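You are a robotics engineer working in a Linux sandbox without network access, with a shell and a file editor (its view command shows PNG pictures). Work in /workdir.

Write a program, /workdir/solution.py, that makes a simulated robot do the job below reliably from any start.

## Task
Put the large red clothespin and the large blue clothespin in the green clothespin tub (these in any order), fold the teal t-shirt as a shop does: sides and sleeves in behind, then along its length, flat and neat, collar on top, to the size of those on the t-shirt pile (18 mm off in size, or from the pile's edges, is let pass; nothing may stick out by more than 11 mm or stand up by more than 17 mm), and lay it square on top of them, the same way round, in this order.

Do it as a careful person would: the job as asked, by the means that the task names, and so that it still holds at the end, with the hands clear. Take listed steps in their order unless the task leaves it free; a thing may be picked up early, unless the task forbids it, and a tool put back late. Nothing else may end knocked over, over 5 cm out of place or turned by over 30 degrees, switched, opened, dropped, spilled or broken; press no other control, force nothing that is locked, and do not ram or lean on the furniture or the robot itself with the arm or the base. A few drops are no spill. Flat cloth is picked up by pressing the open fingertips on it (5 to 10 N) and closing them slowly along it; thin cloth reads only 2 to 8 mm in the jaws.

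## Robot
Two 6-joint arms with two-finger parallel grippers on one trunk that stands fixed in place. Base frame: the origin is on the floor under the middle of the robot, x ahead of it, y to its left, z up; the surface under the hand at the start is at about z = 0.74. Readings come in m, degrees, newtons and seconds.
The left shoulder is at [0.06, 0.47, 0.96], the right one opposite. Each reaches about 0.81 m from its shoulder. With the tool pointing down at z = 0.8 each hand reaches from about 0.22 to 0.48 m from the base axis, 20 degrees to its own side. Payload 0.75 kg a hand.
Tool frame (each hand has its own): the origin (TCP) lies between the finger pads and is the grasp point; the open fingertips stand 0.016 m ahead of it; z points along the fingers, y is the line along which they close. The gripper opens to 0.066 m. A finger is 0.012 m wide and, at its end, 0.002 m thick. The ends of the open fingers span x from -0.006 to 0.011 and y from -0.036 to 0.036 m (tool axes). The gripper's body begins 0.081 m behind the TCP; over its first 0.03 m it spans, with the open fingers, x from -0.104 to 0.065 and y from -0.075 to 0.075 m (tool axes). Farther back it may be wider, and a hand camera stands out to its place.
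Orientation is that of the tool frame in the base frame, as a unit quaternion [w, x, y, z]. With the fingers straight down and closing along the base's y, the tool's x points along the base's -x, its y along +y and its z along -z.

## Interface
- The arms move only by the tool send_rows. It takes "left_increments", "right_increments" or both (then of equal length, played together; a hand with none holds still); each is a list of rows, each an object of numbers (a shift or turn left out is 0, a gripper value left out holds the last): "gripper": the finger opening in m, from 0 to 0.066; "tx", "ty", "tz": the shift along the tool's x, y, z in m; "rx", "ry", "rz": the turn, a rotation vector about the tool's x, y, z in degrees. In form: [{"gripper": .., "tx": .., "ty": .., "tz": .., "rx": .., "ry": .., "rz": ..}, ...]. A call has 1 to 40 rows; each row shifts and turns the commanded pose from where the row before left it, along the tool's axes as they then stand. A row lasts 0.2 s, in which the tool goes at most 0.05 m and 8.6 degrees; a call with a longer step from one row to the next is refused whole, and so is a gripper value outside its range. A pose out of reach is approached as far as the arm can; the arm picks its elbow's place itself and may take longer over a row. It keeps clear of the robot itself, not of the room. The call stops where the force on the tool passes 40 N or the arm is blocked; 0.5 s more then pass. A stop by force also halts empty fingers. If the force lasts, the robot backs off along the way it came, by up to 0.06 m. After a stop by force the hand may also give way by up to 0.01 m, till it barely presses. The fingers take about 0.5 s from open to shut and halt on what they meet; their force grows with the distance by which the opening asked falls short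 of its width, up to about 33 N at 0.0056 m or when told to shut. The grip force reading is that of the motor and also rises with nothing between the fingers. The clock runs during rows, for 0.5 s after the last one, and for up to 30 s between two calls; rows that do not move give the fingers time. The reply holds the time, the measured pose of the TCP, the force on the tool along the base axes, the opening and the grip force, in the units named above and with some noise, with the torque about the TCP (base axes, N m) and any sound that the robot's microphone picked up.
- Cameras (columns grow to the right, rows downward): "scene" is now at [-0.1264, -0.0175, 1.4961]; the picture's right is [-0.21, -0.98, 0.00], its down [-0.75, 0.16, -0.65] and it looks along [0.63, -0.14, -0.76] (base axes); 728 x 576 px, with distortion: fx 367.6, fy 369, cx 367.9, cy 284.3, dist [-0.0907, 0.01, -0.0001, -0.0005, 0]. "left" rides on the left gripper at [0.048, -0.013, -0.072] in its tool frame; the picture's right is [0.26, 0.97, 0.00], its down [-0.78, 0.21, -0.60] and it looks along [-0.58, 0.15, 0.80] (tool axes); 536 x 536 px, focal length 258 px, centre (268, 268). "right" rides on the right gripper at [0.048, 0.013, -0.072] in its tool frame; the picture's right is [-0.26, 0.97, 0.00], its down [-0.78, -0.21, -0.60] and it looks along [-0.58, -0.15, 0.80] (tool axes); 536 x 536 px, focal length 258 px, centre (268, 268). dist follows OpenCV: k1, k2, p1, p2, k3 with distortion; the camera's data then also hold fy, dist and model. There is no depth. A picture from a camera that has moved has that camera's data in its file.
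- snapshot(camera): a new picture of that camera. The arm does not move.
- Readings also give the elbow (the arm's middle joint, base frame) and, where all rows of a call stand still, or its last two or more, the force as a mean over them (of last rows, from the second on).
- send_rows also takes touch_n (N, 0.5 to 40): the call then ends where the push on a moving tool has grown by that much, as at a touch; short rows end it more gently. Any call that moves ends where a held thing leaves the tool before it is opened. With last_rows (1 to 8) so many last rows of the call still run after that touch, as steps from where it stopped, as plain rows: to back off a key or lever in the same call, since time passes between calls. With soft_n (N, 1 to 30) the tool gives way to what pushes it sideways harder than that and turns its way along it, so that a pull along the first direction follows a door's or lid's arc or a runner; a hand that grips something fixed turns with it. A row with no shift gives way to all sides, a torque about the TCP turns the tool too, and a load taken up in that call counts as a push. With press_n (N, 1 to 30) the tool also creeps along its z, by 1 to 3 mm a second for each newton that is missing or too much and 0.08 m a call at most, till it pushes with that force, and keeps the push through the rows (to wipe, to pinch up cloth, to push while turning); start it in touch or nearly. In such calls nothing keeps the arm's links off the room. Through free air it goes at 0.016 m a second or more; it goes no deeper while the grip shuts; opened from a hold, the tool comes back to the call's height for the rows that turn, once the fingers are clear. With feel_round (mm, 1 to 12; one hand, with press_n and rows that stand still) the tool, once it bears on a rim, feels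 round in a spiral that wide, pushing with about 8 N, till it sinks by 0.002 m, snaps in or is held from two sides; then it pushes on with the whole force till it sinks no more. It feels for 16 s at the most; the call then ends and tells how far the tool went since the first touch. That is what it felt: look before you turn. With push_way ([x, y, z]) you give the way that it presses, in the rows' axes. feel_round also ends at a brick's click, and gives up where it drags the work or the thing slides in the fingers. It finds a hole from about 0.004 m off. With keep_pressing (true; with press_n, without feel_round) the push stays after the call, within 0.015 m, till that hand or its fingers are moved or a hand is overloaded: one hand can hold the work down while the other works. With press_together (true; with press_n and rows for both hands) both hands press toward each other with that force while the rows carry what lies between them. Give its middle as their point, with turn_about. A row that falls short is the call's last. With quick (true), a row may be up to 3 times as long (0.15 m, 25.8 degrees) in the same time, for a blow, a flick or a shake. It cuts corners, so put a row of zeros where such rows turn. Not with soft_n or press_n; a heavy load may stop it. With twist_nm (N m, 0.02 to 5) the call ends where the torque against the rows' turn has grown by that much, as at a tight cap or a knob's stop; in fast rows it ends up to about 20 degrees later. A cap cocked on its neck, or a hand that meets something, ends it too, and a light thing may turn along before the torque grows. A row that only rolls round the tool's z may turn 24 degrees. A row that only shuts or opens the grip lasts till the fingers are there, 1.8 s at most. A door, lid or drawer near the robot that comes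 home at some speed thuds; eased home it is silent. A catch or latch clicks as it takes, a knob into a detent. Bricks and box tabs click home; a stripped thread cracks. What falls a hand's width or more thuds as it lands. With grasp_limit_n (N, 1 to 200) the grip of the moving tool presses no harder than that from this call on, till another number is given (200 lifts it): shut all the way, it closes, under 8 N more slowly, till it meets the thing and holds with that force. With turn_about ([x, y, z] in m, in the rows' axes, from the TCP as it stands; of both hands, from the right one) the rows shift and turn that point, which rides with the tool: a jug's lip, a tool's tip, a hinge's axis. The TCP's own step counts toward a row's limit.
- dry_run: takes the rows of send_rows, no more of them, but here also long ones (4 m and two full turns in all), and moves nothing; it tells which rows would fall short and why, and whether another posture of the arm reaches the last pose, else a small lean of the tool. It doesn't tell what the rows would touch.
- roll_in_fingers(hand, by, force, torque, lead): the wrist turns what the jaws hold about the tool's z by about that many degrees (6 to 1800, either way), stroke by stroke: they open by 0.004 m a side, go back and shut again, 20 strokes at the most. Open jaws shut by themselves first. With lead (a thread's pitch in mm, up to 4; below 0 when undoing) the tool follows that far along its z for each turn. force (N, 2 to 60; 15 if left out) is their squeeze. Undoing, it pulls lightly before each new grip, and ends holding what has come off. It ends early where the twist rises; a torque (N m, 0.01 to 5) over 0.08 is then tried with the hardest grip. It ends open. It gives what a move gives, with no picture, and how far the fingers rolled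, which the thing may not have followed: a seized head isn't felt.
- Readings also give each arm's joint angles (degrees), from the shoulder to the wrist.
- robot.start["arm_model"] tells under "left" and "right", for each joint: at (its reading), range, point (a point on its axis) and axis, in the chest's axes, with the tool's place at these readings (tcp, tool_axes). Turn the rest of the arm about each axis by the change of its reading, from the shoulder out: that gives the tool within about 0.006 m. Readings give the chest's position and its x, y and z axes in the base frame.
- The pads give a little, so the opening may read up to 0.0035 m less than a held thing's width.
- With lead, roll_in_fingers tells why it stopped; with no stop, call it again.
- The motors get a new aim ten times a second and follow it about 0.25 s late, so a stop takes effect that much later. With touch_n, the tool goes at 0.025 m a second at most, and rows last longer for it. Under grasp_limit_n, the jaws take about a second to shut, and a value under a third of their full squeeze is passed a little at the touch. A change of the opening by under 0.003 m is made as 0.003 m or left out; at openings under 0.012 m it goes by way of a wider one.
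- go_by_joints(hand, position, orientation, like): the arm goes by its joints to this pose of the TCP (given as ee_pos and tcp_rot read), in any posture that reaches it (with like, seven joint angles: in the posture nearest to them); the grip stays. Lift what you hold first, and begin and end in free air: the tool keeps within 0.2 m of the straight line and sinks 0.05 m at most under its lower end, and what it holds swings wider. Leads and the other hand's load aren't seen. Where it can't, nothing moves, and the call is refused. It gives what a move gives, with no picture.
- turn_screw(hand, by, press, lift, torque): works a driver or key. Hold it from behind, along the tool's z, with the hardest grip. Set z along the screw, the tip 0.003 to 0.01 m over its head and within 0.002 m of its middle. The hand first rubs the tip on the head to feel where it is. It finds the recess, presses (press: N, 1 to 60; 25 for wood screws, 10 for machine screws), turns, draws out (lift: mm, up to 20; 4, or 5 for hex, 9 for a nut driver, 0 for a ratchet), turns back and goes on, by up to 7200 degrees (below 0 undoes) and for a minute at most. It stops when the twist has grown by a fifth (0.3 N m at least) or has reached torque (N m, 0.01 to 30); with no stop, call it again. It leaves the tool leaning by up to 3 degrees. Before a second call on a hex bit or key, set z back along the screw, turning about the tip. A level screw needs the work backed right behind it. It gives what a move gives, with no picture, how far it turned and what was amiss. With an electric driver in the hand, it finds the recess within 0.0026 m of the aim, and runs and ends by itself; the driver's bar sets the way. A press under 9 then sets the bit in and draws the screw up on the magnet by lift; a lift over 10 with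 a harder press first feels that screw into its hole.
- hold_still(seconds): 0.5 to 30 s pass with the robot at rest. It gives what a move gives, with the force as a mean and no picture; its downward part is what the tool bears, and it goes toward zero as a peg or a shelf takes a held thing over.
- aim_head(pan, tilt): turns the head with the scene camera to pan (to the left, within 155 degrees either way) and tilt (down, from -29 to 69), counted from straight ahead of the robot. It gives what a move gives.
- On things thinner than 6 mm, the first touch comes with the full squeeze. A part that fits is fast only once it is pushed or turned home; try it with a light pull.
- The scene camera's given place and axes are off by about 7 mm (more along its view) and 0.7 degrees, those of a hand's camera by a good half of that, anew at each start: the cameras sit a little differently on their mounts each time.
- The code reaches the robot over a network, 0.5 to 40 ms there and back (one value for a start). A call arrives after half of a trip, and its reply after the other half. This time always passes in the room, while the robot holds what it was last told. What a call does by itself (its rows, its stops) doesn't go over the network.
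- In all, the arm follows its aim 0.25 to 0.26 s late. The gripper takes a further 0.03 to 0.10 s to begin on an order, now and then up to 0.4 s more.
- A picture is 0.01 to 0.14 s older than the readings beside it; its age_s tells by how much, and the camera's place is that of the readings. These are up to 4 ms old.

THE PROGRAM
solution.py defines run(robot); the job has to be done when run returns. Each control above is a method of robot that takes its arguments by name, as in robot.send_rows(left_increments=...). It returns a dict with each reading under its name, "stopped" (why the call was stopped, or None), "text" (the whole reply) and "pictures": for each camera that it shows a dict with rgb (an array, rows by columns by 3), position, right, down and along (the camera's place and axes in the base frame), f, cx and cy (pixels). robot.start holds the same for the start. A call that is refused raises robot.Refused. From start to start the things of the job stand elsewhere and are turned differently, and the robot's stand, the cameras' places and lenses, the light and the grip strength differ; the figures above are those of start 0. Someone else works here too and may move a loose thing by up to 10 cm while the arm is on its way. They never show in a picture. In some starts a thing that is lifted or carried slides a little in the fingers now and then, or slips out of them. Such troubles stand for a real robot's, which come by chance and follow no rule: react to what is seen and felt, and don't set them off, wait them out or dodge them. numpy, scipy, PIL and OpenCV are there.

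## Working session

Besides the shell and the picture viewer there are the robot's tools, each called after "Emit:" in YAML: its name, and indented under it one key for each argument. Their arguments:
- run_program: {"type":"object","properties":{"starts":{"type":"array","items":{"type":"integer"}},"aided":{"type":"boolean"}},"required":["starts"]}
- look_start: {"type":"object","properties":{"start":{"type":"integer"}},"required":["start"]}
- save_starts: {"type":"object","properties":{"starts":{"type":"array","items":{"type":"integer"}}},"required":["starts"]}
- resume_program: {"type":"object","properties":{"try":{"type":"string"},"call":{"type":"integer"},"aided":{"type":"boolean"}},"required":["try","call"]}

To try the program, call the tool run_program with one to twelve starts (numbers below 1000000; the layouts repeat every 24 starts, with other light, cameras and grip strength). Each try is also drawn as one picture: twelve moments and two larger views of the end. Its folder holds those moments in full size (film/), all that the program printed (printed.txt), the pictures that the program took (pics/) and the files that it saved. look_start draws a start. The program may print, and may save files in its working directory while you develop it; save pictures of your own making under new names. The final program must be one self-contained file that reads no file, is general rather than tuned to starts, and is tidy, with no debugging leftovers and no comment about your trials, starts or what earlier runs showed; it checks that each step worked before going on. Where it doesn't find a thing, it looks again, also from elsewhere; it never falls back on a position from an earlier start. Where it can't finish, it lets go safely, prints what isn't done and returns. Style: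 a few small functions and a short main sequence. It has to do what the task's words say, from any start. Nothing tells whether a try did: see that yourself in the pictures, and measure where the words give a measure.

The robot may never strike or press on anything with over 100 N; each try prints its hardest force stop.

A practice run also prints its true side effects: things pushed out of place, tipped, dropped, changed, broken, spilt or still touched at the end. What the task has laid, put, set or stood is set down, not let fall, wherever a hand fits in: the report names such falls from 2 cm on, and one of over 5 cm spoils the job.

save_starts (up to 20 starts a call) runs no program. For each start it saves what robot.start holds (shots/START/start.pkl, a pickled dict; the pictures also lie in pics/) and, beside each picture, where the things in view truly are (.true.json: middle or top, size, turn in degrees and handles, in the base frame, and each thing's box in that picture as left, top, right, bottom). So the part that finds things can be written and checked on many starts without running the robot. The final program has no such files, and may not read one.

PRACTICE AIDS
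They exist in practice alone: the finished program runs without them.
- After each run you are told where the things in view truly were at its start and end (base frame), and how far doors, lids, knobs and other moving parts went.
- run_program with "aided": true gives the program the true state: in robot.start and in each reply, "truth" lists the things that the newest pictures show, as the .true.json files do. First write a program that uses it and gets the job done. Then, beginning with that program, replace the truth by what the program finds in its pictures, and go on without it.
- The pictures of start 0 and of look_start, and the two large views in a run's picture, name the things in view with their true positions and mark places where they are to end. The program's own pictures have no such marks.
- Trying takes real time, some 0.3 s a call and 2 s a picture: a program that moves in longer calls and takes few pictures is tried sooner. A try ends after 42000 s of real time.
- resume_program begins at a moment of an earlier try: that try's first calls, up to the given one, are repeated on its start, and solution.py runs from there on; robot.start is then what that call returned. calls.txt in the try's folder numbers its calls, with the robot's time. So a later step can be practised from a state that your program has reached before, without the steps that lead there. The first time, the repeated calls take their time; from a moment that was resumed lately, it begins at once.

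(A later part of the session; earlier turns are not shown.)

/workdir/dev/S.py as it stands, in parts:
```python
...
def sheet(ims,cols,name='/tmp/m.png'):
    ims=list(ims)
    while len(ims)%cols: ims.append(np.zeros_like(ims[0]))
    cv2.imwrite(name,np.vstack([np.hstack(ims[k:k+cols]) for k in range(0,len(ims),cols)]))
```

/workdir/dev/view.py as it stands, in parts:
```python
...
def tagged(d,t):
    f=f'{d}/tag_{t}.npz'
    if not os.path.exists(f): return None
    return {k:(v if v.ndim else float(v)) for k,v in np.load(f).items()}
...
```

View /tmp/m.png

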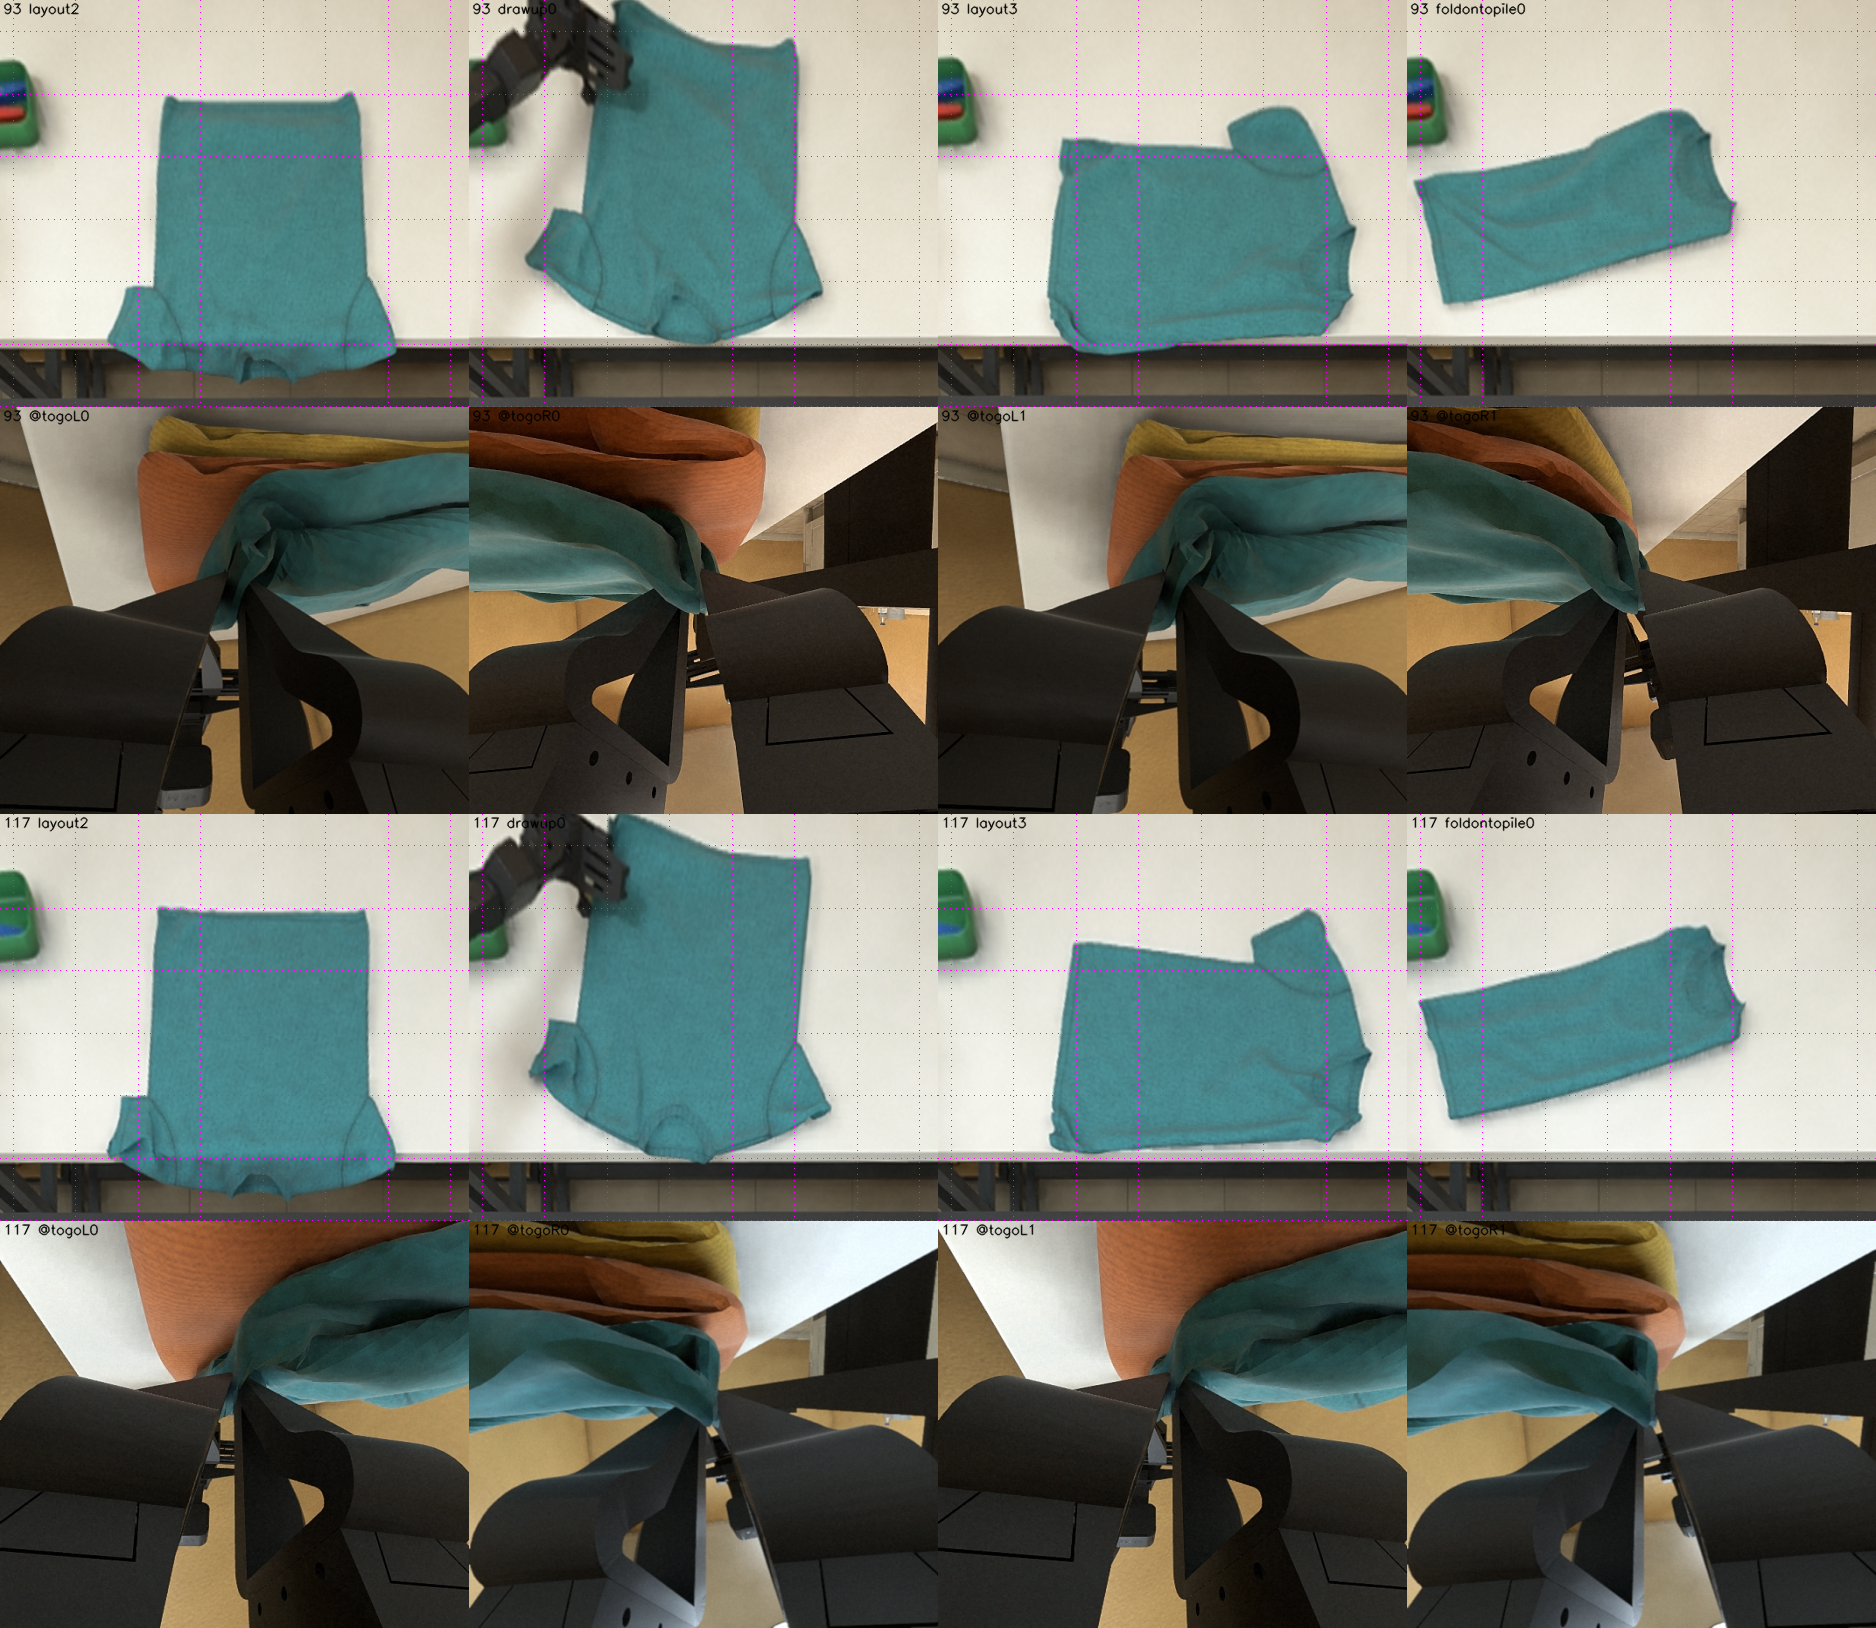

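```bash
cd /workdir; cat dev/hooks.py; echo ------; cat dev/x.py; echo -----; cat dev/b.sh dev/mk.py dev/S.py
```

```text
# ================================================================ development hooks
import sys, time
LAYOUT = {(0.553, 0.215): 0, (0.531, 0.215): 1, (0.615, 0.159): 2, (0.46, 0.087): 3, (0.554, 0.218): 4, (0.544, 0.256): 5, (0.586, 0.096): 6, (0.534, 0.153): 7, (0.541, 0.194): 8, (0.449, 0.037): 9, (0.465, 0.265): 10, (0.522, 0.044): 11, (0.604, 0.17): 12, (0.545, 0.276): 13, (0.592, 0.271): 14, (0.564, 0.336): 15, (0.532, 0.129): 16, (0.576, 0.312): 17, (0.461, 0.0): 18, (0.631, 0.127): 19, (0.571, 0.119): 20, (0.639, 0.137): 21, (0.577, 0.123): 22, (0.463, 0.253): 23}
DEV = type('Dev', (), dict(n=0, t0=time.time(), truth=None, tags={}, arms=None, layout=None, pile={}))

def log(*a):
    with open('log.txt', 'a') as f: f.write(' '.join(str(np.round(x, 3)) if isinstance(x, (np.ndarray, float)) else str(x) for x in a) + '\n')

class Spy:
    def __init__(s, robot): s.robot, s.start, s.Refused = robot, robot.start, robot.Refused
    def __getattr__(s, name):
        def call(**kw):
            r = getattr(s.robot, name)(**kw); DEV.n += 1
            for t in r.get('truth', []):
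                if 'teal' in t['name']: DEV.truth = t
                if 'folded' in t['name']: DEV.pile[t['name'].split()[1]] = t
            if name == 'send_rows':
                A = DEV.arms; A.reading = r
                for h in HANDS:
                    if h + '_increments' in kw:
                        p = A.pose(h)
                        log(f"#{DEV.n} t={r['t']} r={time.time()-DEV.t0:.0f} {h[0]} {np.round(p[:3],3)} {np.round(p[3:]).astype(int)} err={np.round((p-A.aim[h])[:3]*1000).astype(int)} F={r[h+'_wrist_force']} w={A.width(h)}")
                x = ' | '.join(l for l in r['text'].split('\n') if not l.startswith(('left_', 'right_', 'chest', 'head', 'stops so far', 'left joints', 'right joints', 't:')))
                if x: log('   !!', x[:220])
            return r
        return call

_look, _init = Arms.look, Arms.__init__
def _new_init(s, robot):
    DEV.arms = s; _init(s, robot)
def _new_look(s, camera='scene', tag=None):
    pic = _look(s, camera)
    if tag is None:
        f = sys._getframe(1)
        while f.f_code.co_name in ('hover', 'pinch', 'wrapped', '<genexpr>'): f = f.f_back
        name = f.f_code.co_name.replace('_', '') + ('' if camera == 'scene' else camera[0].upper())
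        DEV.tags[name] = DEV.tags.get(name, -1) + 1; tag = f'{name}{DEV.tags[name]}'
    t = DEV.truth
    log(f"#{DEV.n} snap {camera} {tag}", *([f"own={t['own_corners']} neck={t['neck']} open={t['lies_open']} top={t['top_z']}", t.get('corners') if tag.startswith('end') else ''] if t and camera == 'scene' else []), pic['error'] if camera == 'scene' else '')
    if camera == 'scene' and DEV.pile and not tag.startswith(('find', 'overtub', 'layout', 'spread', 'take', 'foldsides')):
        log('   PILE', tag, {k: [b for a, b in v.items() if a not in ('name', 'box', 'size')] for k, v in DEV.pile.items()})
    np.savez_compressed(f'tag_{tag}.npz', **{k: np.array(v) for k, v in pic.items() if k in ('white', 'rgb', 'position', 'right', 'down', 'along', 'f', 'fy', 'cx', 'cy', 'dist')})
    return pic
Arms.look, Arms.__init__ = _new_look, _new_init

def brief(x):
    if isinstance(x, np.ndarray): return np.round(x, 3).tolist() if x.size < 7 else '[..]'
    if isinstance(x, (float, np.floating)): return round(float(x), 3)
    if isinstance(x, dict): return 'pic' if 'rgb' in x else {k: brief(v) for k, v in x.items()}
    if isinstance(x, (tuple, list)): return [brief(v) for v in x]
    if isinstance(x, Arms): return 'A'
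    if isinstance(x, Site): return 'S'
    if hasattr(x, '__name__'): return x.__name__
    return brief(vars(x)) if hasattr(x, '__dict__') else x

def trace(name, enter=True):
    f = globals()[name]
    def wrapped(*a, **k):
        if enter: log('>>', name, brief(a[1:]))
        try: r = f(*a, **k)
        except Miss as m:
            log('MISS', name, m); raise
        if r is not None or not enter: log('<<', name, brief(r))
        return r
    wrapped.__name__ = name; globals()[name] = wrapped

def start_tracing():
    for n in 'stow_pin carry_tub spread turn_over lay_by_hem draw_left lay_by_side fold_sides take_middle lay_on_pile push_pile put_down pinch pull_off put_pile_back'.split(): trace(n)
    for n in 'locate in_tub offset hem_angle fold_lines front_rib box strip_of table_edges tips_aside'.split(): trace(n, False)

_run = run
def run(robot):
    T = {t['name']: t for t in robot.start.get('truth', [])}
    if 'peg tub' in T: DEV.layout = LAYOUT.get(tuple(T['peg tub']['top'][:2]))
    if 'experiment' in globals(): experiment()
    start_tracing()
    _run(Spy(robot))
------


def experiment():
    global leave_fold, edges, check_edges, drape, next_move, done
    _edges, _leave, _drape, _next, _done, _check = edges, leave_fold, drape, next_move, done, check_edges
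    DEV.round = DEV.drape = -1; DEV.moves = 0
    def edges(*a):
        e = _edges(*a); log('   edges', sys._getframe(1).f_code.co_name, (e * 1000).astype(int).tolist()); return e
    def packet(arms, pile, tag):
        o = cloth(arms.look('scene', tag), PILE_TOP + 0.014)
        e = _edges(o, pile[0], pile[1], (-0.1, -0.05, 0, 0.05, 0.085)); f = _edges(o, pile[0], pile[1] - 90, (-0.08, -0.055, 0, 0.055, 0.08))
        log('PACKET', tag, 'R', (e[:, 0] * 1000).astype(int), 'L', (e[:, 1] * 1000).astype(int), 'near', (f[:, 0] * 1000).astype(int), 'far', (f[:, 1] * 1000).astype(int))
    def views(arms, pile, n):
        middle, yaw = pile; u, v = unit(yaw), unit(yaw + 90)
        arms.play(leg({'right': straddling('right', at(middle - v * 0.19, 0.9), yaw, 60, 0, (1, 12, 3))}, 0.066),
                  leg({'right': straddling('right', at(middle - v * 0.18, 0.825), yaw, 68, 0, (1, 12, 3))}))
        arms.look('right', f'side{n}')
        arms.play(leg(raised({'right': arms.aim['right']}, 0.1)))
        for k, along in enumerate((0.0, -0.045, -0.09)):
            arms.play(leg({'right': reach('right', at(middle + u * along, 0.97), yaw)}))
            arms.look('right', f'above{n}{k}')
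    def drape(arms, hang, pile):
        DEV.drape += 1
        _drape(arms, hang, pile); log('DRAPE', DEV.drape, brief(hang), brief(pile))
    def leave_fold(arms):
        pile = sys._getframe(1).f_locals['pile']
        _leave(arms); packet(arms, pile, 'end0'); views(arms, pile, 0)
    def sweep(arms, pile, along, side, z):
        middle, yaw = pile; u, v = unit(yaw), unit(yaw + 90)
        def p(x, h): return {'right': landed(reach('right', at(middle + u * along + v * side * x, 0.82), yaw + 90), 0.066, z + h)}
        arms.play(leg(p(0, 0.05), 0.066), leg(p(0, 0), step=0.02), leg(p(0.06, 0), step=0.015))
        log('SWEEP', along, side, round(z, 4), 'read', round(tips(arms.pose('right'))[2], 4)); arms.look('right', f'sweep{along}{side}')
        arms.play(leg(p(0.13, 0), step=0.015), leg(p(0.13, 0.05)))
    def check_edges(arms, *pile):
        packet(arms, pile, 'end1'); views(arms, pile, 1)
        middle, yaw = pile
        pose = reach('right', at(middle, 0.8), yaw + 90)
        arms.play(leg({'right': landed(pose, 0.066, 0.835)}), leg({'right': landed(pose, 0.066, 0.778)}, step=0.02))
        z = tips(arms.pose('right'))[2]; log('CONTACT', round(z, 4))
        sweep(arms, pile, 0.045, 1, z + 0.016); park(arms, ['right'])
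        packet(arms, pile, 'end2')
        sweep(arms, pile, -0.05, 1, z + 0.016); sweep(arms, pile, 0.045, -1, z + 0.016); sweep(arms, pile, -0.05, -1, z + 0.016); park(arms, ['right'])
        packet(arms, pile, 'end3'); views(arms, pile, 3); park(arms, ['right'])
    def next_move(*a):
        DEV.moves += 1; need(DEV.moves < 8, 'move cap'); return _next(*a)
    def done(arms, what, tries, step, *args):
        return True if 'back' in what else _done(arms, what, 1 if step.__name__ == 'fold_onto_pile' else tries, step, *args)
-----
#!/bin/sh
cd /workdir && python3 dev/mk.py src/a_geometry.py src/b_sight.py src/c_arms.py src/d_shirt.py dev/hooks.py "$@" && python3 -c "import solution"
import sys
open('/workdir/solution.py','w').write('\n'.join(open(f).read() for f in sys.argv[1:]))
import sys,re,glob,os,types; sys.path.insert(0,'/workdir/dev')
from view import *
def source(d='src'):
    S=types.ModuleType('S'); exec(''.join(open(f'/workdir/{d}/{f}.py').read() for f in ('a_geometry','b_sight','c_arms','d_shirt')),S.__dict__); return S
S=source()
def starts(run): return sorted([int(d.split('start')[-1]) for d in glob.glob(f'/workdir/runs/{run}_start*')])
def logs(*runs):
    for run in runs:
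        for s in starts(run):
            d=f'/workdir/runs/{run}_start{s}'
            if os.path.exists(d+'/log.txt'): yield run,s,d,open(d+'/log.txt').read()
def sheet(ims,cols,name='/tmp/m.png'):
    ims=list(ims)
    while len(ims)%cols: ims.append(np.zeros_like(ims[0]))
    cv2.imwrite(name,np.vstack([np.hstack(ims[k:k+cols]) for k in range(0,len(ims),cols)]))
```

```bash
cd /workdir; cat /tmp/s4.py; python3 /tmp/s4.py 029 030 031 032; cat /tmp/s12.py; python3 /tmp/s12.py 030 031 032
```

```text
import sys; sys.path.insert(0,'/workdir/dev')
from S import *
for run,s,d,L in logs(*sys.argv[1:]):
    for part in L.split('>> take_middle')[1:]:
        ls=[l for l in part.split('\n') if re.match(r'#\d+ t=',l)]
        ta=re.findall(r'<< tips_aside (\S+)',part)[:2]
        out={'l':[],'r':[]}; held={}
        for l in ls[2:]:
            m=re.match(r'#\d+ t=\S+ r=\S+ (\w) \[(.*?)\] \[(.*?)\] err=\[(.*?)\] F=\[(.*?)\] w=(\S+)',l); p=list(map(float,m[2].split())); w=float(m[6]); F=eval(m[5])
            if p[2]>0.85:
                held[m[1]]=w
                if len(held)==2: break
                continue
            if w<0.03: out[m[1]].append(f'{w*1000:.1f}(z{(p[2]-0.74)*1000:.0f},e{m[4].split()[2]},F{F[2]:.0f})')
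        e=re.search(r'snap scene \w*end1 .*?neck=(\[.*?\]).*?top=(\S+)',part)
        print(run,s,ta,'L',*out['l'],'R',*out['r'],'held',held,'top',e and e[2])
029 6 ['-0.008', '0.006'] L 7.6(z22,e19,F14) R 5.3(z25,e16,F10) 6.8(z25,e21,F10) held {'l': 0.0068, 'r': 0.0065} top 0.812
029 26 ['-0.004', '0.0'] L 6.8(z18,e13,F13) R 7.2(z27,e19,F8) held {'l': 0.0065, 'r': 0.0068} top 0.812
029 31 ['-0.007', '0.003'] L 6.2(z20,e16,F14) R 3.9(z21,e15,F7) 4.1(z21,e21,F10) 4.1(z21,e28,F13) held {'l': 0.0048, 'r': 0.0039} top 0.812
029 32 ['-0.008', '0.005'] L 7.8(z25,e23,F16) R 6.1(z25,e17,F10) held {'l': 0.0065, 'r': 0.0054} top 0.812
029 33 ['0.001', '0.001'] L 7.3(z23,e18,F14) R 4.0(z18,e9,F8) 8.8(z18,e15,F9) held {'l': 0.0066, 'r': 0.0068} top 0.812
029 35 ['0.012', '-0.008'] L 5.9(z31,e27,F19) R 4.1(z18,e10,F8) 4.8(z18,e16,F8) 10.0(z18,e23,F13) held {'l': 0.0056, 'r': 0.0048} top 0.815
029 36 ['0.006', '-0.003'] L 7.2(z18,e11,F12) R 10.1(z18,e14,F7) held {'l': 0.0064, 'r': 0.0055} top 0.814
029 41 ['-0.008', '0.011'] L 8.4(z20,e11,F11) R 5.9(z20,e14,F8) held {'l': 0.0067, 'r': 0.0051} top 0.813
029 42 ['-0.003', '0.001'] L 6.8(z24,e18,F14) R 5.7(z23,e16,F9) held {'l': 0.0061, 'r': 0.0053} top 0.816
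029 44 ['0.006', '-0.007'] L 6.7(z23,e17,F14) R 3.6(z20,e12,F8) 9.9(z20,e18,F11) held {'l': 0.0055, 'r': 0.0061} top 0.828
029 45 ['0.009', '-0.003'] L 6.6(z23,e20,F15) R 6.5(z21,e13,F8) held {'l': 0.006, 'r': 0.006} top 0.826
029 46 ['0.009', '-0.01'] L 6.6(z23,e19,F15) R 2.2(z21,e14,F8) 6.6(z22,e20,F10) held {'l': 0.0055, 'r': 0.0062} top 0.815
030 4 ['0.017', '-0.014'] L 7.8(z25,e24,F16) R 3.5(z16,e10,F4) 6.9(z16,e16,F7) held {'l': 0.007, 'r': 0.0064} top 0.816
030 6 ['-0.007', '0.006'] L 4.9(z20,e17,F13) 4.6(z20,e23,F16) 4.6(z20,e30,F21) R 7.6(z27,e18,F8) held {'l': 0.0034, 'r': 0.0068} top 0.821
030 7 ['-0.004', '0.004'] L 6.5(z20,e13,F10) R 7.6(z21,e15,F10) held {'l': 0.0059, 'r': 0.0035} top 0.812
030 13 ['0.006', '-0.013'] L 7.6(z24,e16,F14) R 2.5(z22,e18,F9) 6.3(z23,e24,F11) held {'l': 0.0065, 'r': 0.0038} top 0.813
030 17 ['-0.007', '0.012'] L 7.7(z20,e16,F14) R 5.0(z21,e16,F8) held {'l': 0.0062, 'r': 0.004} top 0.815
030 20 ['0.006', '-0.006'] L 6.2(z23,e20,F14) R 7.0(z20,e11,F7) held {'l': 0.0051, 'r': 0.0027} top 0.811
030 22 ['0.012', '-0.015'] L 8.1(z21,e22,F15) R 3.9(z18,e12,F5) 5.9(z18,e18,F9) held {'l': 0.0042, 'r': 0.005} top 0.812
030 35 ['0.01', '-0.007'] L 8.1(z31,e24,F18) R 5.9(z18,e10,F6) held {'l': 0.007, 'r': 0.0052} top 0.811
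030 44 ['0.007', '-0.007'] L 6.1(z23,e17,F14) R 4.4(z19,e11,F7) 5.1(z20,e18,F9) held {'l': 0.0051, 'r': 0.0042} top 0.812
030 45 ['0.007', '-0.001'] L 6.0(z23,e19,F12) R 0.0(z21,e14,F10) 3.7(z21,e20,F11) 4.1(z21,e27,F13) held {'l': 0.0058, 'r': 0.0037} top 0.815
030 46 ['0.01', '-0.012'] L 6.2(z22,e21,F16) R 3.5(z19,e11,F8) 6.2(z19,e18,F10) held {'l': 0.0057, 'r': 0.0048} top 0.81
031 48 ['0.011', '-0.004'] L 10.1(z24,e23,F18) R 4.8(z19,e14,F7) 18.8(z19,e20,F9) held {'l': 0.007, 'r': 0.0062} top 0.809
031 52 ['0.013', '-0.012'] L 7.8(z26,e24,F18) R 7.8(z15,e12,F3) held {'l': 0.0068, 'r': 0.004} top 0.815
031 54 ['-0.007', '0.007'] L 5.9(z23,e20,F16) R 7.0(z25,e18,F10) held {'l': 0.0046, 'r': 0.0059} top 0.817
031 55 ['-0.003', '0.006'] L 6.5(z20,e17,F12) R 6.1(z21,e13,F8) held {'l': 0.0061, 'r': 0.0058} top 0.818
031 59 ['0.013', '-0.006'] L 5.9(z30,e29,F21) R 4.2(z18,e10,F7) 9.5(z18,e15,F9) held {'l': 0.0056, 'r': 0.0053} top 0.827
031 60 ['0.007', '-0.002'] L 5.7(z17,e13,F11) 4.2(z17,e11,F9) 6.8(z18,e16,F14) 6.0(z17,e15,F12) 6.8(z18,e17,F14) 6.8(z18,e14,F10) R 6.5(z19,e15,F6) 6.0(z18,e13,F8) 5.5(z17,e15,F8) 5.2(z17,e11,F5) 7.8(z18,e14,F7) 6.5(z19,e17,F7) held {'l': 0.0065, 'r': 0.0057} top 0.819
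031 61 ['0.006', '-0.016'] L 8.4(z23,e22,F15) R 5.9(z23,e21,F10) held {'l': 0.0073, 'r': 0.0057} top 0.81
031 65 ['-0.008', '0.013'] L 7.4(z20,e17,F15) R 5.9(z20,e22,F11) held {'l': 0.0062, 'r': 0.0059} top 0.811
031 68 ['0.008', '-0.005'] L 6.3(z22,e20,F16) R 4.0(z20,e14,F9) 11.8(z20,e19,F9) held {'l': 0.0055, 'r': 0.0065} top 0.812
031 69 ['0.004', '0.002'] L 7.0(z24,e19,F14) R 2.6(z23,e12,F5) 3.2(z22,e17,F8) 6.7(z22,e24,F12) held {'l': 0.0064, 'r': 0.0038} top 0.823
031 70 ['0.01', '-0.011'] L 5.4(z21,e19,F13) 6.0(z21,e24,F18) R 5.4(z20,e15,F10) 7.2(z20,e21,F9) held {'l': 0.0051, 'r': 0.0066} top 0.814
031 71 ['0.008', '-0.003'] L 7.4(z23,e20,F16) 6.8(z23,e20,F16) 6.8(z22,e18,F14) 6.7(z24,e20,F18) 6.7(z22,e18,F16) 8.6(z23,e19,F18) R 6.5(z20,e19,F6) 6.5(z20,e16,F6) 6.8(z19,e16,F8) 6.5(z20,e15,F4) 6.7(z20,e18,F8) 6.7(z20,e14,F5) held {'l': 0.0074, 'r': 0.0065} top 0.813
032 73 ['-0.003', '0.008'] L 6.6(z24,e17,F14) R 6.6(z22,e20,F10) held {'l': 0.0062, 'r': 0.0064} top 0.81
032 76 ['0.015', '-0.016'] L 9.9(z27,e22,F16) R 5.7(z17,e10,F6) held {'l': 0.0062, 'r': 0.0041} top 0.815
032 82 ['0.0', '0.008'] L 7.7(z26,e24,F16) R 6.6(z21,e19,F9) held {'l': 0.0065, 'r': 0.0062} top 0.818
032 83 ['0.011', '-0.003'] L 8.4(z30,e28,F20) R 8.4(z18,e9,F6) held {'l': 0.0072, 'r': 0.0052} top 0.814
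032 87 ['0.015', '-0.01'] L 8.6(z27,e24,F17) R 6.6(z19,e16,F8) held {'l': 0.0066, 'r': 0.0059} top 0.817
032 91 ['0.008', '-0.004'] L 6.3(z19,e17,F12) R 3.3(z16,e9,F5) 6.3(z16,e15,F7) held {'l': 0.0054, 'r': 0.006} top 0.812
032 92 ['0.008', '-0.006'] L 6.3(z22,e20,F15) R 7.7(z21,e14,F9) held {'l': 0.0059, 'r': 0.0031} top 0.818
032 93 ['0.007', '0.0'] L 7.3(z24,e20,F12) R 7.5(z21,e15,F8) held {'l': 0.0067, 'r': 0.0068} top 0.819
032 94 ['0.008', '-0.013'] L 3.8(z22,e18,F13) 6.3(z22,e24,F17) R 6.3(z20,e10,F7) held {'l': 0.0059, 'r': 0.0053} top 0.812
032 107 ['0.01', '-0.008'] L 8.8(z32,e30,F22) R 4.9(z18,e14,F8) 7.0(z18,e19,F9) held {'l': 0.0073, 'r': 0.0065} top 0.812
032 117 ['0.006', '-0.004'] L 2.4(z24,e22,F15) 7.4(z24,e28,F19) R 5.8(z20,e18,F7) held {'l': 0.003, 'r': 0.0049} top 0.843
import sys; sys.path.insert(0,'/workdir/dev')
from S import *
for run,s,d,L in logs(*sys.argv[1:]):
    if 'DRAPE 0' not in L: continue
    i=L.index('>> take_middle'); j=L.index('DRAPE 0'); T=L[i:j]
    T=T[T.rindex('snap left takemiddleL'):]
    ta=[round(float(x)*1000) for x in re.findall(r'tips_aside (\S+)',T)]
    W={h:[round(float(x)*1e3,1) for x in re.findall(rf' {h} \[.*w=(\S+)',T) if float(x)<0.02] for h in 'lr'}
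    A=eval(re.search(r'DRAPE 0 (\{.*\}) \[',L)[1]); c,yaw=eval(re.search(r'DRAPE 0 \{.*\} (\[.*)',L)[1])
    m=re.search(r'snap scene drapeevenly0 own=(\[\[.*?\]\]) neck=(\[.*?\])',L); P=eval(re.search(r'PILE drapeevenly0 (.*)',L)[1]); c0=np.array(P['orange'][0]); a=P['orange'][1]+90
    F=lambda p:np.round((np.array(p)-c0)@np.c_[S.unit(a),S.unit(a+90)]*1000).astype(int)
    own,neck=F(eval(m[1])),F(eval(m[2]))
    e=np.array(eval(re.search(r'edges drape_evenly (.*)',L)[1]))
    print(run,s,s%24,'ta',ta,'L',W['l'][:-1],'R',W['r'][:-1],'outs',[round(x) for x in A['outs'].values()],'| edges',e.min(),e.max(),'aside',(e.min()+e.max())//2,'neck',neck,'hem',own[0],own[1],'S',own[2][1],own[3][1],'sciss',neck[1]-(own[0][1]+own[1][1])//2)
030 4 4 ta [-14] L [7.8, 7.0] R [3.5, 6.9, 6.4] outs [17, 44] | edges -108 104 aside -2 neck [89 34] hem [125  70] [100 -36] S -13 -16 sciss 17
030 6 6 ta [6] L [4.9, 4.6, 4.6, 3.4] R [7.6, 6.8] outs [17, 44] | edges -99 115 aside 8 neck [137   4] hem [102  14] [99 -4] S 12 -44 sciss -1
030 7 7 ta [4] L [6.5, 5.9] R [7.6, 3.5] outs [17, 41] | edges -114 112 aside -1 neck [113   7] hem [143  74] [137 -58] S -19 -22 sciss -1
030 13 13 ta [-13] L [7.6, 6.5] R [2.5, 6.3, 3.8] outs [20, 37] | edges -111 119 aside 4 neck [117  20] hem [127  64] [126 -37] S -25 10 sciss 7
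030 17 17 ta [12] L [7.7, 6.2] R [5.0, 4.0] outs [17, 41] | edges -104 117 aside 6 neck [121  20] hem [148  54] [137  -8] S 19 -16 sciss -3
030 20 20 ta [-6] L [6.2, 5.1] R [7.0, 2.7] outs [23, 41] | edges -125 115 aside -5 neck [118  28] hem [131  70] [117 -70] S -91 -33 sciss 28
030 22 22 ta [-15] L [8.1, 4.2] R [3.9, 5.9, 5.0] outs [14, 47] | edges -103 127 aside 12 neck [113  11] hem [110  93] [110 -56] S 7 -6 sciss -7
030 35 11 ta [-7] L [8.1, 7.0] R [5.9, 5.2] outs [26, 41] | edges -93 128 aside 17 neck [100  26] hem [102  54] [117 -41] S 39 -21 sciss 20
030 44 20 ta [-7] L [6.1, 5.1] R [4.4, 5.1, 4.2] outs [23, 38] | edges -131 103 aside -14 neck [120  14] hem [139  33] [126 -74] S -28 -35 sciss 35
030 45 21 ta [-1] L [6.0, 5.8] R [0.0, 3.7, 4.1, 3.7] outs [8, 45] | edges -139 120 aside -10 neck [108  25] hem [112  52] [ 90 -79] S -85 -37 sciss 39
030 46 22 ta [-12] L [6.2, 5.7] R [3.5, 6.2, 4.8] outs [17, 44] | edges -97 118 aside 10 neck [104  42] hem [118  75] [102 -38] S 33 -18 sciss 24
031 48 0 ta [11, -4] L [10.1, 7.0] R [4.8, 18.8, 6.2] outs [20, 38] | edges -105 121 aside 8 neck [109   4] hem [134  59] [125 -36] S 19 -28 sciss -7
031 52 4 ta [13, -12] L [7.8, 6.8] R [7.8, 4.0] outs [23, 48] | edges -118 108 aside -5 neck [99 14] hem [127  65] [117 -66] S -9 -34 sciss 15
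031 54 6 ta [-7, 7] L [5.9, 4.6] R [7.0, 5.9] outs [26, 41] | edges -98 98 aside 0 neck [118   1] hem [131  38] [134 -22] S 11 -13 sciss -7
031 55 7 ta [-3, 6] L [6.5, 6.1] R [6.1, 5.8] outs [17, 41] | edges -92 121 aside 14 neck [112 -10] hem [119  58] [137 -26] S 13 -7 sciss -26
031 59 11 ta [13, -6] L [5.9, 5.6] R [4.2, 9.5, 5.3] outs [23, 47] | edges -82 120 aside 19 neck [81 16] hem [112  71] [137 -26] S 46 -15 sciss -6
031 60 12 ta [7, -2] L [6.8, 6.5] R [6.5, 5.7] outs [23, 38] | edges -84 107 aside 11 neck [96 28] hem [123  55] [90 -1] S 20 -38 sciss 1
031 61 13 ta [6, -16] L [8.4, 7.3] R [5.9, 5.7] outs [17, 42] | edges -97 126 aside 14 neck [103  45] hem [116  52] [115  -7] S 8 -13 sciss 23
031 65 17 ta [-8, 13] L [7.4, 6.2] R [5.9, 5.9] outs [23, 39] | edges -98 122 aside 12 neck [128  22] hem [137  31] [123 -23] S 19 -36 sciss 18
031 68 20 ta [8, -5] L [6.3, 5.5] R [4.0, 11.8, 6.5] outs [17, 44] | edges -106 110 aside 2 neck [104   3] hem [128  51] [134 -31] S 17 -24 sciss -7
031 69 21 ta [4, 2] L [7.0, 6.4] R [2.6, 3.2, 6.7, 3.8] outs [4, 40] | edges -125 155 aside 15 neck [109 -10] hem [111 120] [115 -80] S -95 30 sciss -30
031 70 22 ta [10, -11] L [5.4, 6.0, 5.1] R [5.4, 7.2, 6.6] outs [17, 38] | edges -93 127 aside 17 neck [109  12] hem [100  69] [118  -8] S 17 1 sciss -18
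031 71 23 ta [8, -3] L [8.6, 7.4] R [6.7, 6.5] outs [23, 38] | edges -96 117 aside 10 neck [100  29] hem [123  97] [114 -24] S 40 -51 sciss -7
032 73 1 ta [-3, 8] L [6.6, 6.2] R [6.6, 6.4] outs [26, 38] | edges -109 111 aside 1 neck [122   2] hem [135  57] [119 -19] S 22 -22 sciss -17
032 76 4 ta [15, -16] L [9.9, 6.2] R [5.7, 4.1] outs [26, 38] | edges -115 116 aside 0 neck [91 28] hem [120  74] [113 -51] S -4 -26 sciss 17
032 82 10 ta [0, 8] L [7.7, 6.5] R [6.6, 6.2] outs [26, 38] | edges -112 98 aside -7 neck [117  -4] hem [141  46] [114 -18] S 7 -13 sciss -18
032 83 11 ta [11, -3] L [8.4, 7.2] R [8.4, 5.2] outs [23, 44] | edges -80 140 aside 30 neck [113  40] hem [109  78] [132 -12] S 19 -8 sciss 7
032 87 15 ta [15, -10] L [8.6, 6.6] R [6.6, 5.9] outs [23, 39] | edges -91 122 aside 15 neck [107  34] hem [120  60] [134 -31] S 24 -20 sciss 20
032 91 19 ta [8, -4] L [6.3, 5.4] R [3.3, 6.3, 6.0] outs [11, 50] | edges -104 108 aside 2 neck [103   3] hem [106  32] [121 -32] S 21 -33 sciss 3
032 92 20 ta [8, -6] L [6.3, 5.9] R [7.7, 3.1] outs [20, 44] | edges -119 110 aside -5 neck [118  29] hem [128   1] [137 -51] S -100 6 sciss 54
032 93 21 ta [7, 0] L [7.3, 6.7] R [7.5, 6.8] outs [7, 46] | edges -116 122 aside 3 neck [118 -17] hem [122  76] [122 -10] S 0 12 sciss -50
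032 94 22 ta [8, -13] L [3.8, 6.3, 5.9] R [6.3, 5.3] outs [20, 38] | edges -89 115 aside 13 neck [105  13] hem [111  37] [121 -18] S 20 14 sciss 4
032 107 11 ta [10, -8] L [8.8, 7.3] R [4.9, 7.0, 6.5] outs [29, 38] | edges -95 131 aside 18 neck [85 13] hem [115 104] [129 -28] S 48 -32 sciss -25
032 117 21 ta [6, -4] L [2.4, 7.4, 3.0] R [5.8, 4.9] outs [6, 49] | edges -105 153 aside 24 neck [118   3] hem [108 106] [118 -19] S 9 50 sciss -40
```

```bash
cd /workdir; cat dev/view.py; ls runs/032_start73 | head -100; cat /tmp/s11.py; python3 /tmp/s11.py 032
```

```text
"""view.py run starts tags [x0 x1 y0 y1 res z]: top views of tagged pictures, one row a start"""
import sys, glob, os; sys.path.insert(0,'/workdir/dev')
from cam import *
def tagged(d,t):
    f=f'{d}/tag_{t}.npz'
    if not os.path.exists(f): return None
    return {k:(v if v.ndim else float(v)) for k,v in np.load(f).items()}
def panel(d,t,box):
    x0,x1,y0,y1,res,z=box; raw=t.startswith('@'); p=tagged(d,t.lstrip('@'))
    H,W=len(np.arange(x1,x0,-res)),len(np.arange(y1,y0,-res))
    if p is None: return np.zeros((H,W,3),np.uint8)
    if raw:
        im=p['rgb']
        if im.shape[1]>600: im=im[20:450,150:650]
        im=cv2.resize(im,(W,H),interpolation=cv2.INTER_AREA)
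    else:
        im=ortho(p,z,x0,x1,y0,y1,res)
        for x in np.arange(-1,1.01,0.1):
            r=int(round((x1-x)/res)); c=int(round((y1-x)/res))
            if 0<=r<H: im[r,::6]=(255,0,255)
            if 0<=c<W: im[::6,c]=(255,0,255)
    im=im.copy(); cv2.putText(im,d.split('start')[-1]+' '+t,(3,13),0,0.45,(0,0,0),1,cv2.LINE_AA)
    return im[:,:,::-1]
if __name__=='__main__':
    run=sys.argv[1]; starts=sys.argv[2].split(','); tags=sys.argv[3].split(',')
    box=[0.2,0.8,-0.33,0.33,0.0025,0.745]; cols=int(os.environ.get('COLS',0))
    for k,v in enumerate(sys.argv[4:]): box[k]=float(v)
    if starts==['all']: starts=sorted([d.split('start')[-1] for d in glob.glob(f'/workdir/runs/{run}_start*')],key=int)
    ims=[panel(f'/workdir/runs/{run}_start{s}',t,box) for s in starts for t in tags]
    cols=cols or len(tags)
    while len(ims)%cols: ims.append(np.zeros_like(ims[0]))
    cv2.imwrite('/tmp/m.png',np.vstack([np.hstack(ims[k:k+cols]) for k in range(0,len(ims),cols)]))
calls.txt
film
film.png
log.txt
pics
printed.txt
solution.py
tag_above00.npz
tag_above01.npz
tag_above02.npz
tag_above10.npz
tag_above11.npz
tag_above12.npz
tag_above30.npz
tag_above31.npz
tag_above32.npz
tag_dragR0.npz
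tag_drapeevenly0.npz
tag_drapeevenly1.npz
tag_end0.npz
tag_end1.npz
tag_end2.npz
tag_end3.npz
tag_find0.npz
tag_find1.npz
tag_find2.npz
tag_find3.npz
tag_find4.npz
tag_find5.npz
tag_find6.npz
tag_foldontopile0.npz
tag_foldsides0.npz
tag_init0.npz
tag_laybyhemL0.npz
tag_laybyhemR0.npz
tag_laybysideL0.npz
tag_laybysideR0.npz
tag_layout0.npz
tag_layout1.npz
tag_layout2.npz
tag_layout3.npz
tag_overtub0.npz
tag_overtub1.npz
tag_overtub2.npz
tag_seepile0.npz
tag_seepile1.npz
tag_seepile2.npz
tag_seepile3.npz
tag_side0.npz
tag_side1.npz
tag_side3.npz
tag_spread0.npz
tag_spreadL0.npz
tag_stowpinL0.npz
tag_stowpinL1.npz
tag_sweep-0.05-1.npz
tag_sweep-0.051.npz
tag_sweep0.045-1.npz
tag_sweep0.0451.npz
tag_takefarfoldL0.npz
tag_takefarfoldR0.npz
tag_takemiddleL0.npz
tag_takemiddleR0.npz
tag_takepinL0.npz
tag_takepinL1.npz
tag_takepinL2.npz
tag_takepinL3.npz
tag_taketrailing0.npz
tag_taketrailingR0.npz
tag_togoL0.npz
tag_togoL1.npz
tag_togoR0.npz
tag_togoR1.npz
import sys; sys.path.insert(0,'/workdir/dev')
from S import *
for run,s,d,L in logs(*sys.argv[1:]):
    p=tagged(d,'end1')
    if p is None: continue
    i=L.index('snap scene end1 '); c,yaw=eval(re.findall(r'<< box (.*)',L[:i])[-1])
    o=S.cloth(p,S.PILE_TOP+0.014)-c
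    f=lambda q:np.array([np.percentile(o @ S.unit(yaw + turn), q) for turn in (0, 180, 90, -90)])-np.repeat([S.PILE_LENGTH, S.PILE_WIDTH], 2) / 2
    a,b=f(95),f(100)
    m=re.search(r'snap scene end1 .*top=(\S+)',L)
    print(run,s,'far near L R',(a*1000).round().astype(int),'size',(a.reshape(2,2).sum(1)*1000).round(),'max',(b*1000).round().astype(int),(b.reshape(2,2).sum(1)*1000).round(),m[1])
032 73 far near L R [1 0 4 5] size [1. 9.] max [5 2 6 9] [ 7. 16.] 0.81
032 76 far near L R [-7  4  6  4] size [-2. 11.] max [ 1  7 11  8] [ 8. 20.] 0.815
032 82 far near L R [ 9 -1  0  3] size [8. 3.] max [15  1  3  4] [16.  6.] 0.818
032 83 far near L R [ 1  8 14  6] size [ 8. 20.] max [ 6  9 19 12] [15. 31.] 0.814
032 87 far near L R [-5 -2  0 -1] size [-6. -1.] max [3 0 4 1] [3. 5.] 0.817
032 91 far near L R [ 0  2  1 -3] size [ 3. -3.] max [6 4 3 1] [10.  4.] 0.812
032 92 far near L R [ 4 -4  0 16] size [-0. 15.] max [18 -2  2 21] [17. 23.] 0.818
032 93 far near L R [-19  22  -2  -3] size [ 3. -4.] max [-15  24   0   0] [ 9. -0.] 0.819
032 94 far near L R [-2  9 19  2] size [ 7. 20.] max [ 2 10 24  4] [12. 28.] 0.812
032 107 far near L R [-4 13 -2 12] size [10. 10.] max [ 6 15  5 15] [21. 20.] 0.812
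032 117 far near L R [-2  1 11  7] size [-1. 18.] max [ 8  2 14  8] [10. 22.] 0.843
```

```bash
cd /workdir; cat > /tmp/v1.py <<'E'
import sys; sys.path.insert(0,'/workdir/dev')
from S import *
ims=[]
for s in (73,82,117):
    for t in ('above10','above11','above12','side1'):
        ims.append(tagged(f'/workdir/runs/032_start{s}',t)['rgb'][:,:,::-1])
sheet(ims,4)
E
python3 /tmp/v1.py
```

```text
(no output)
```

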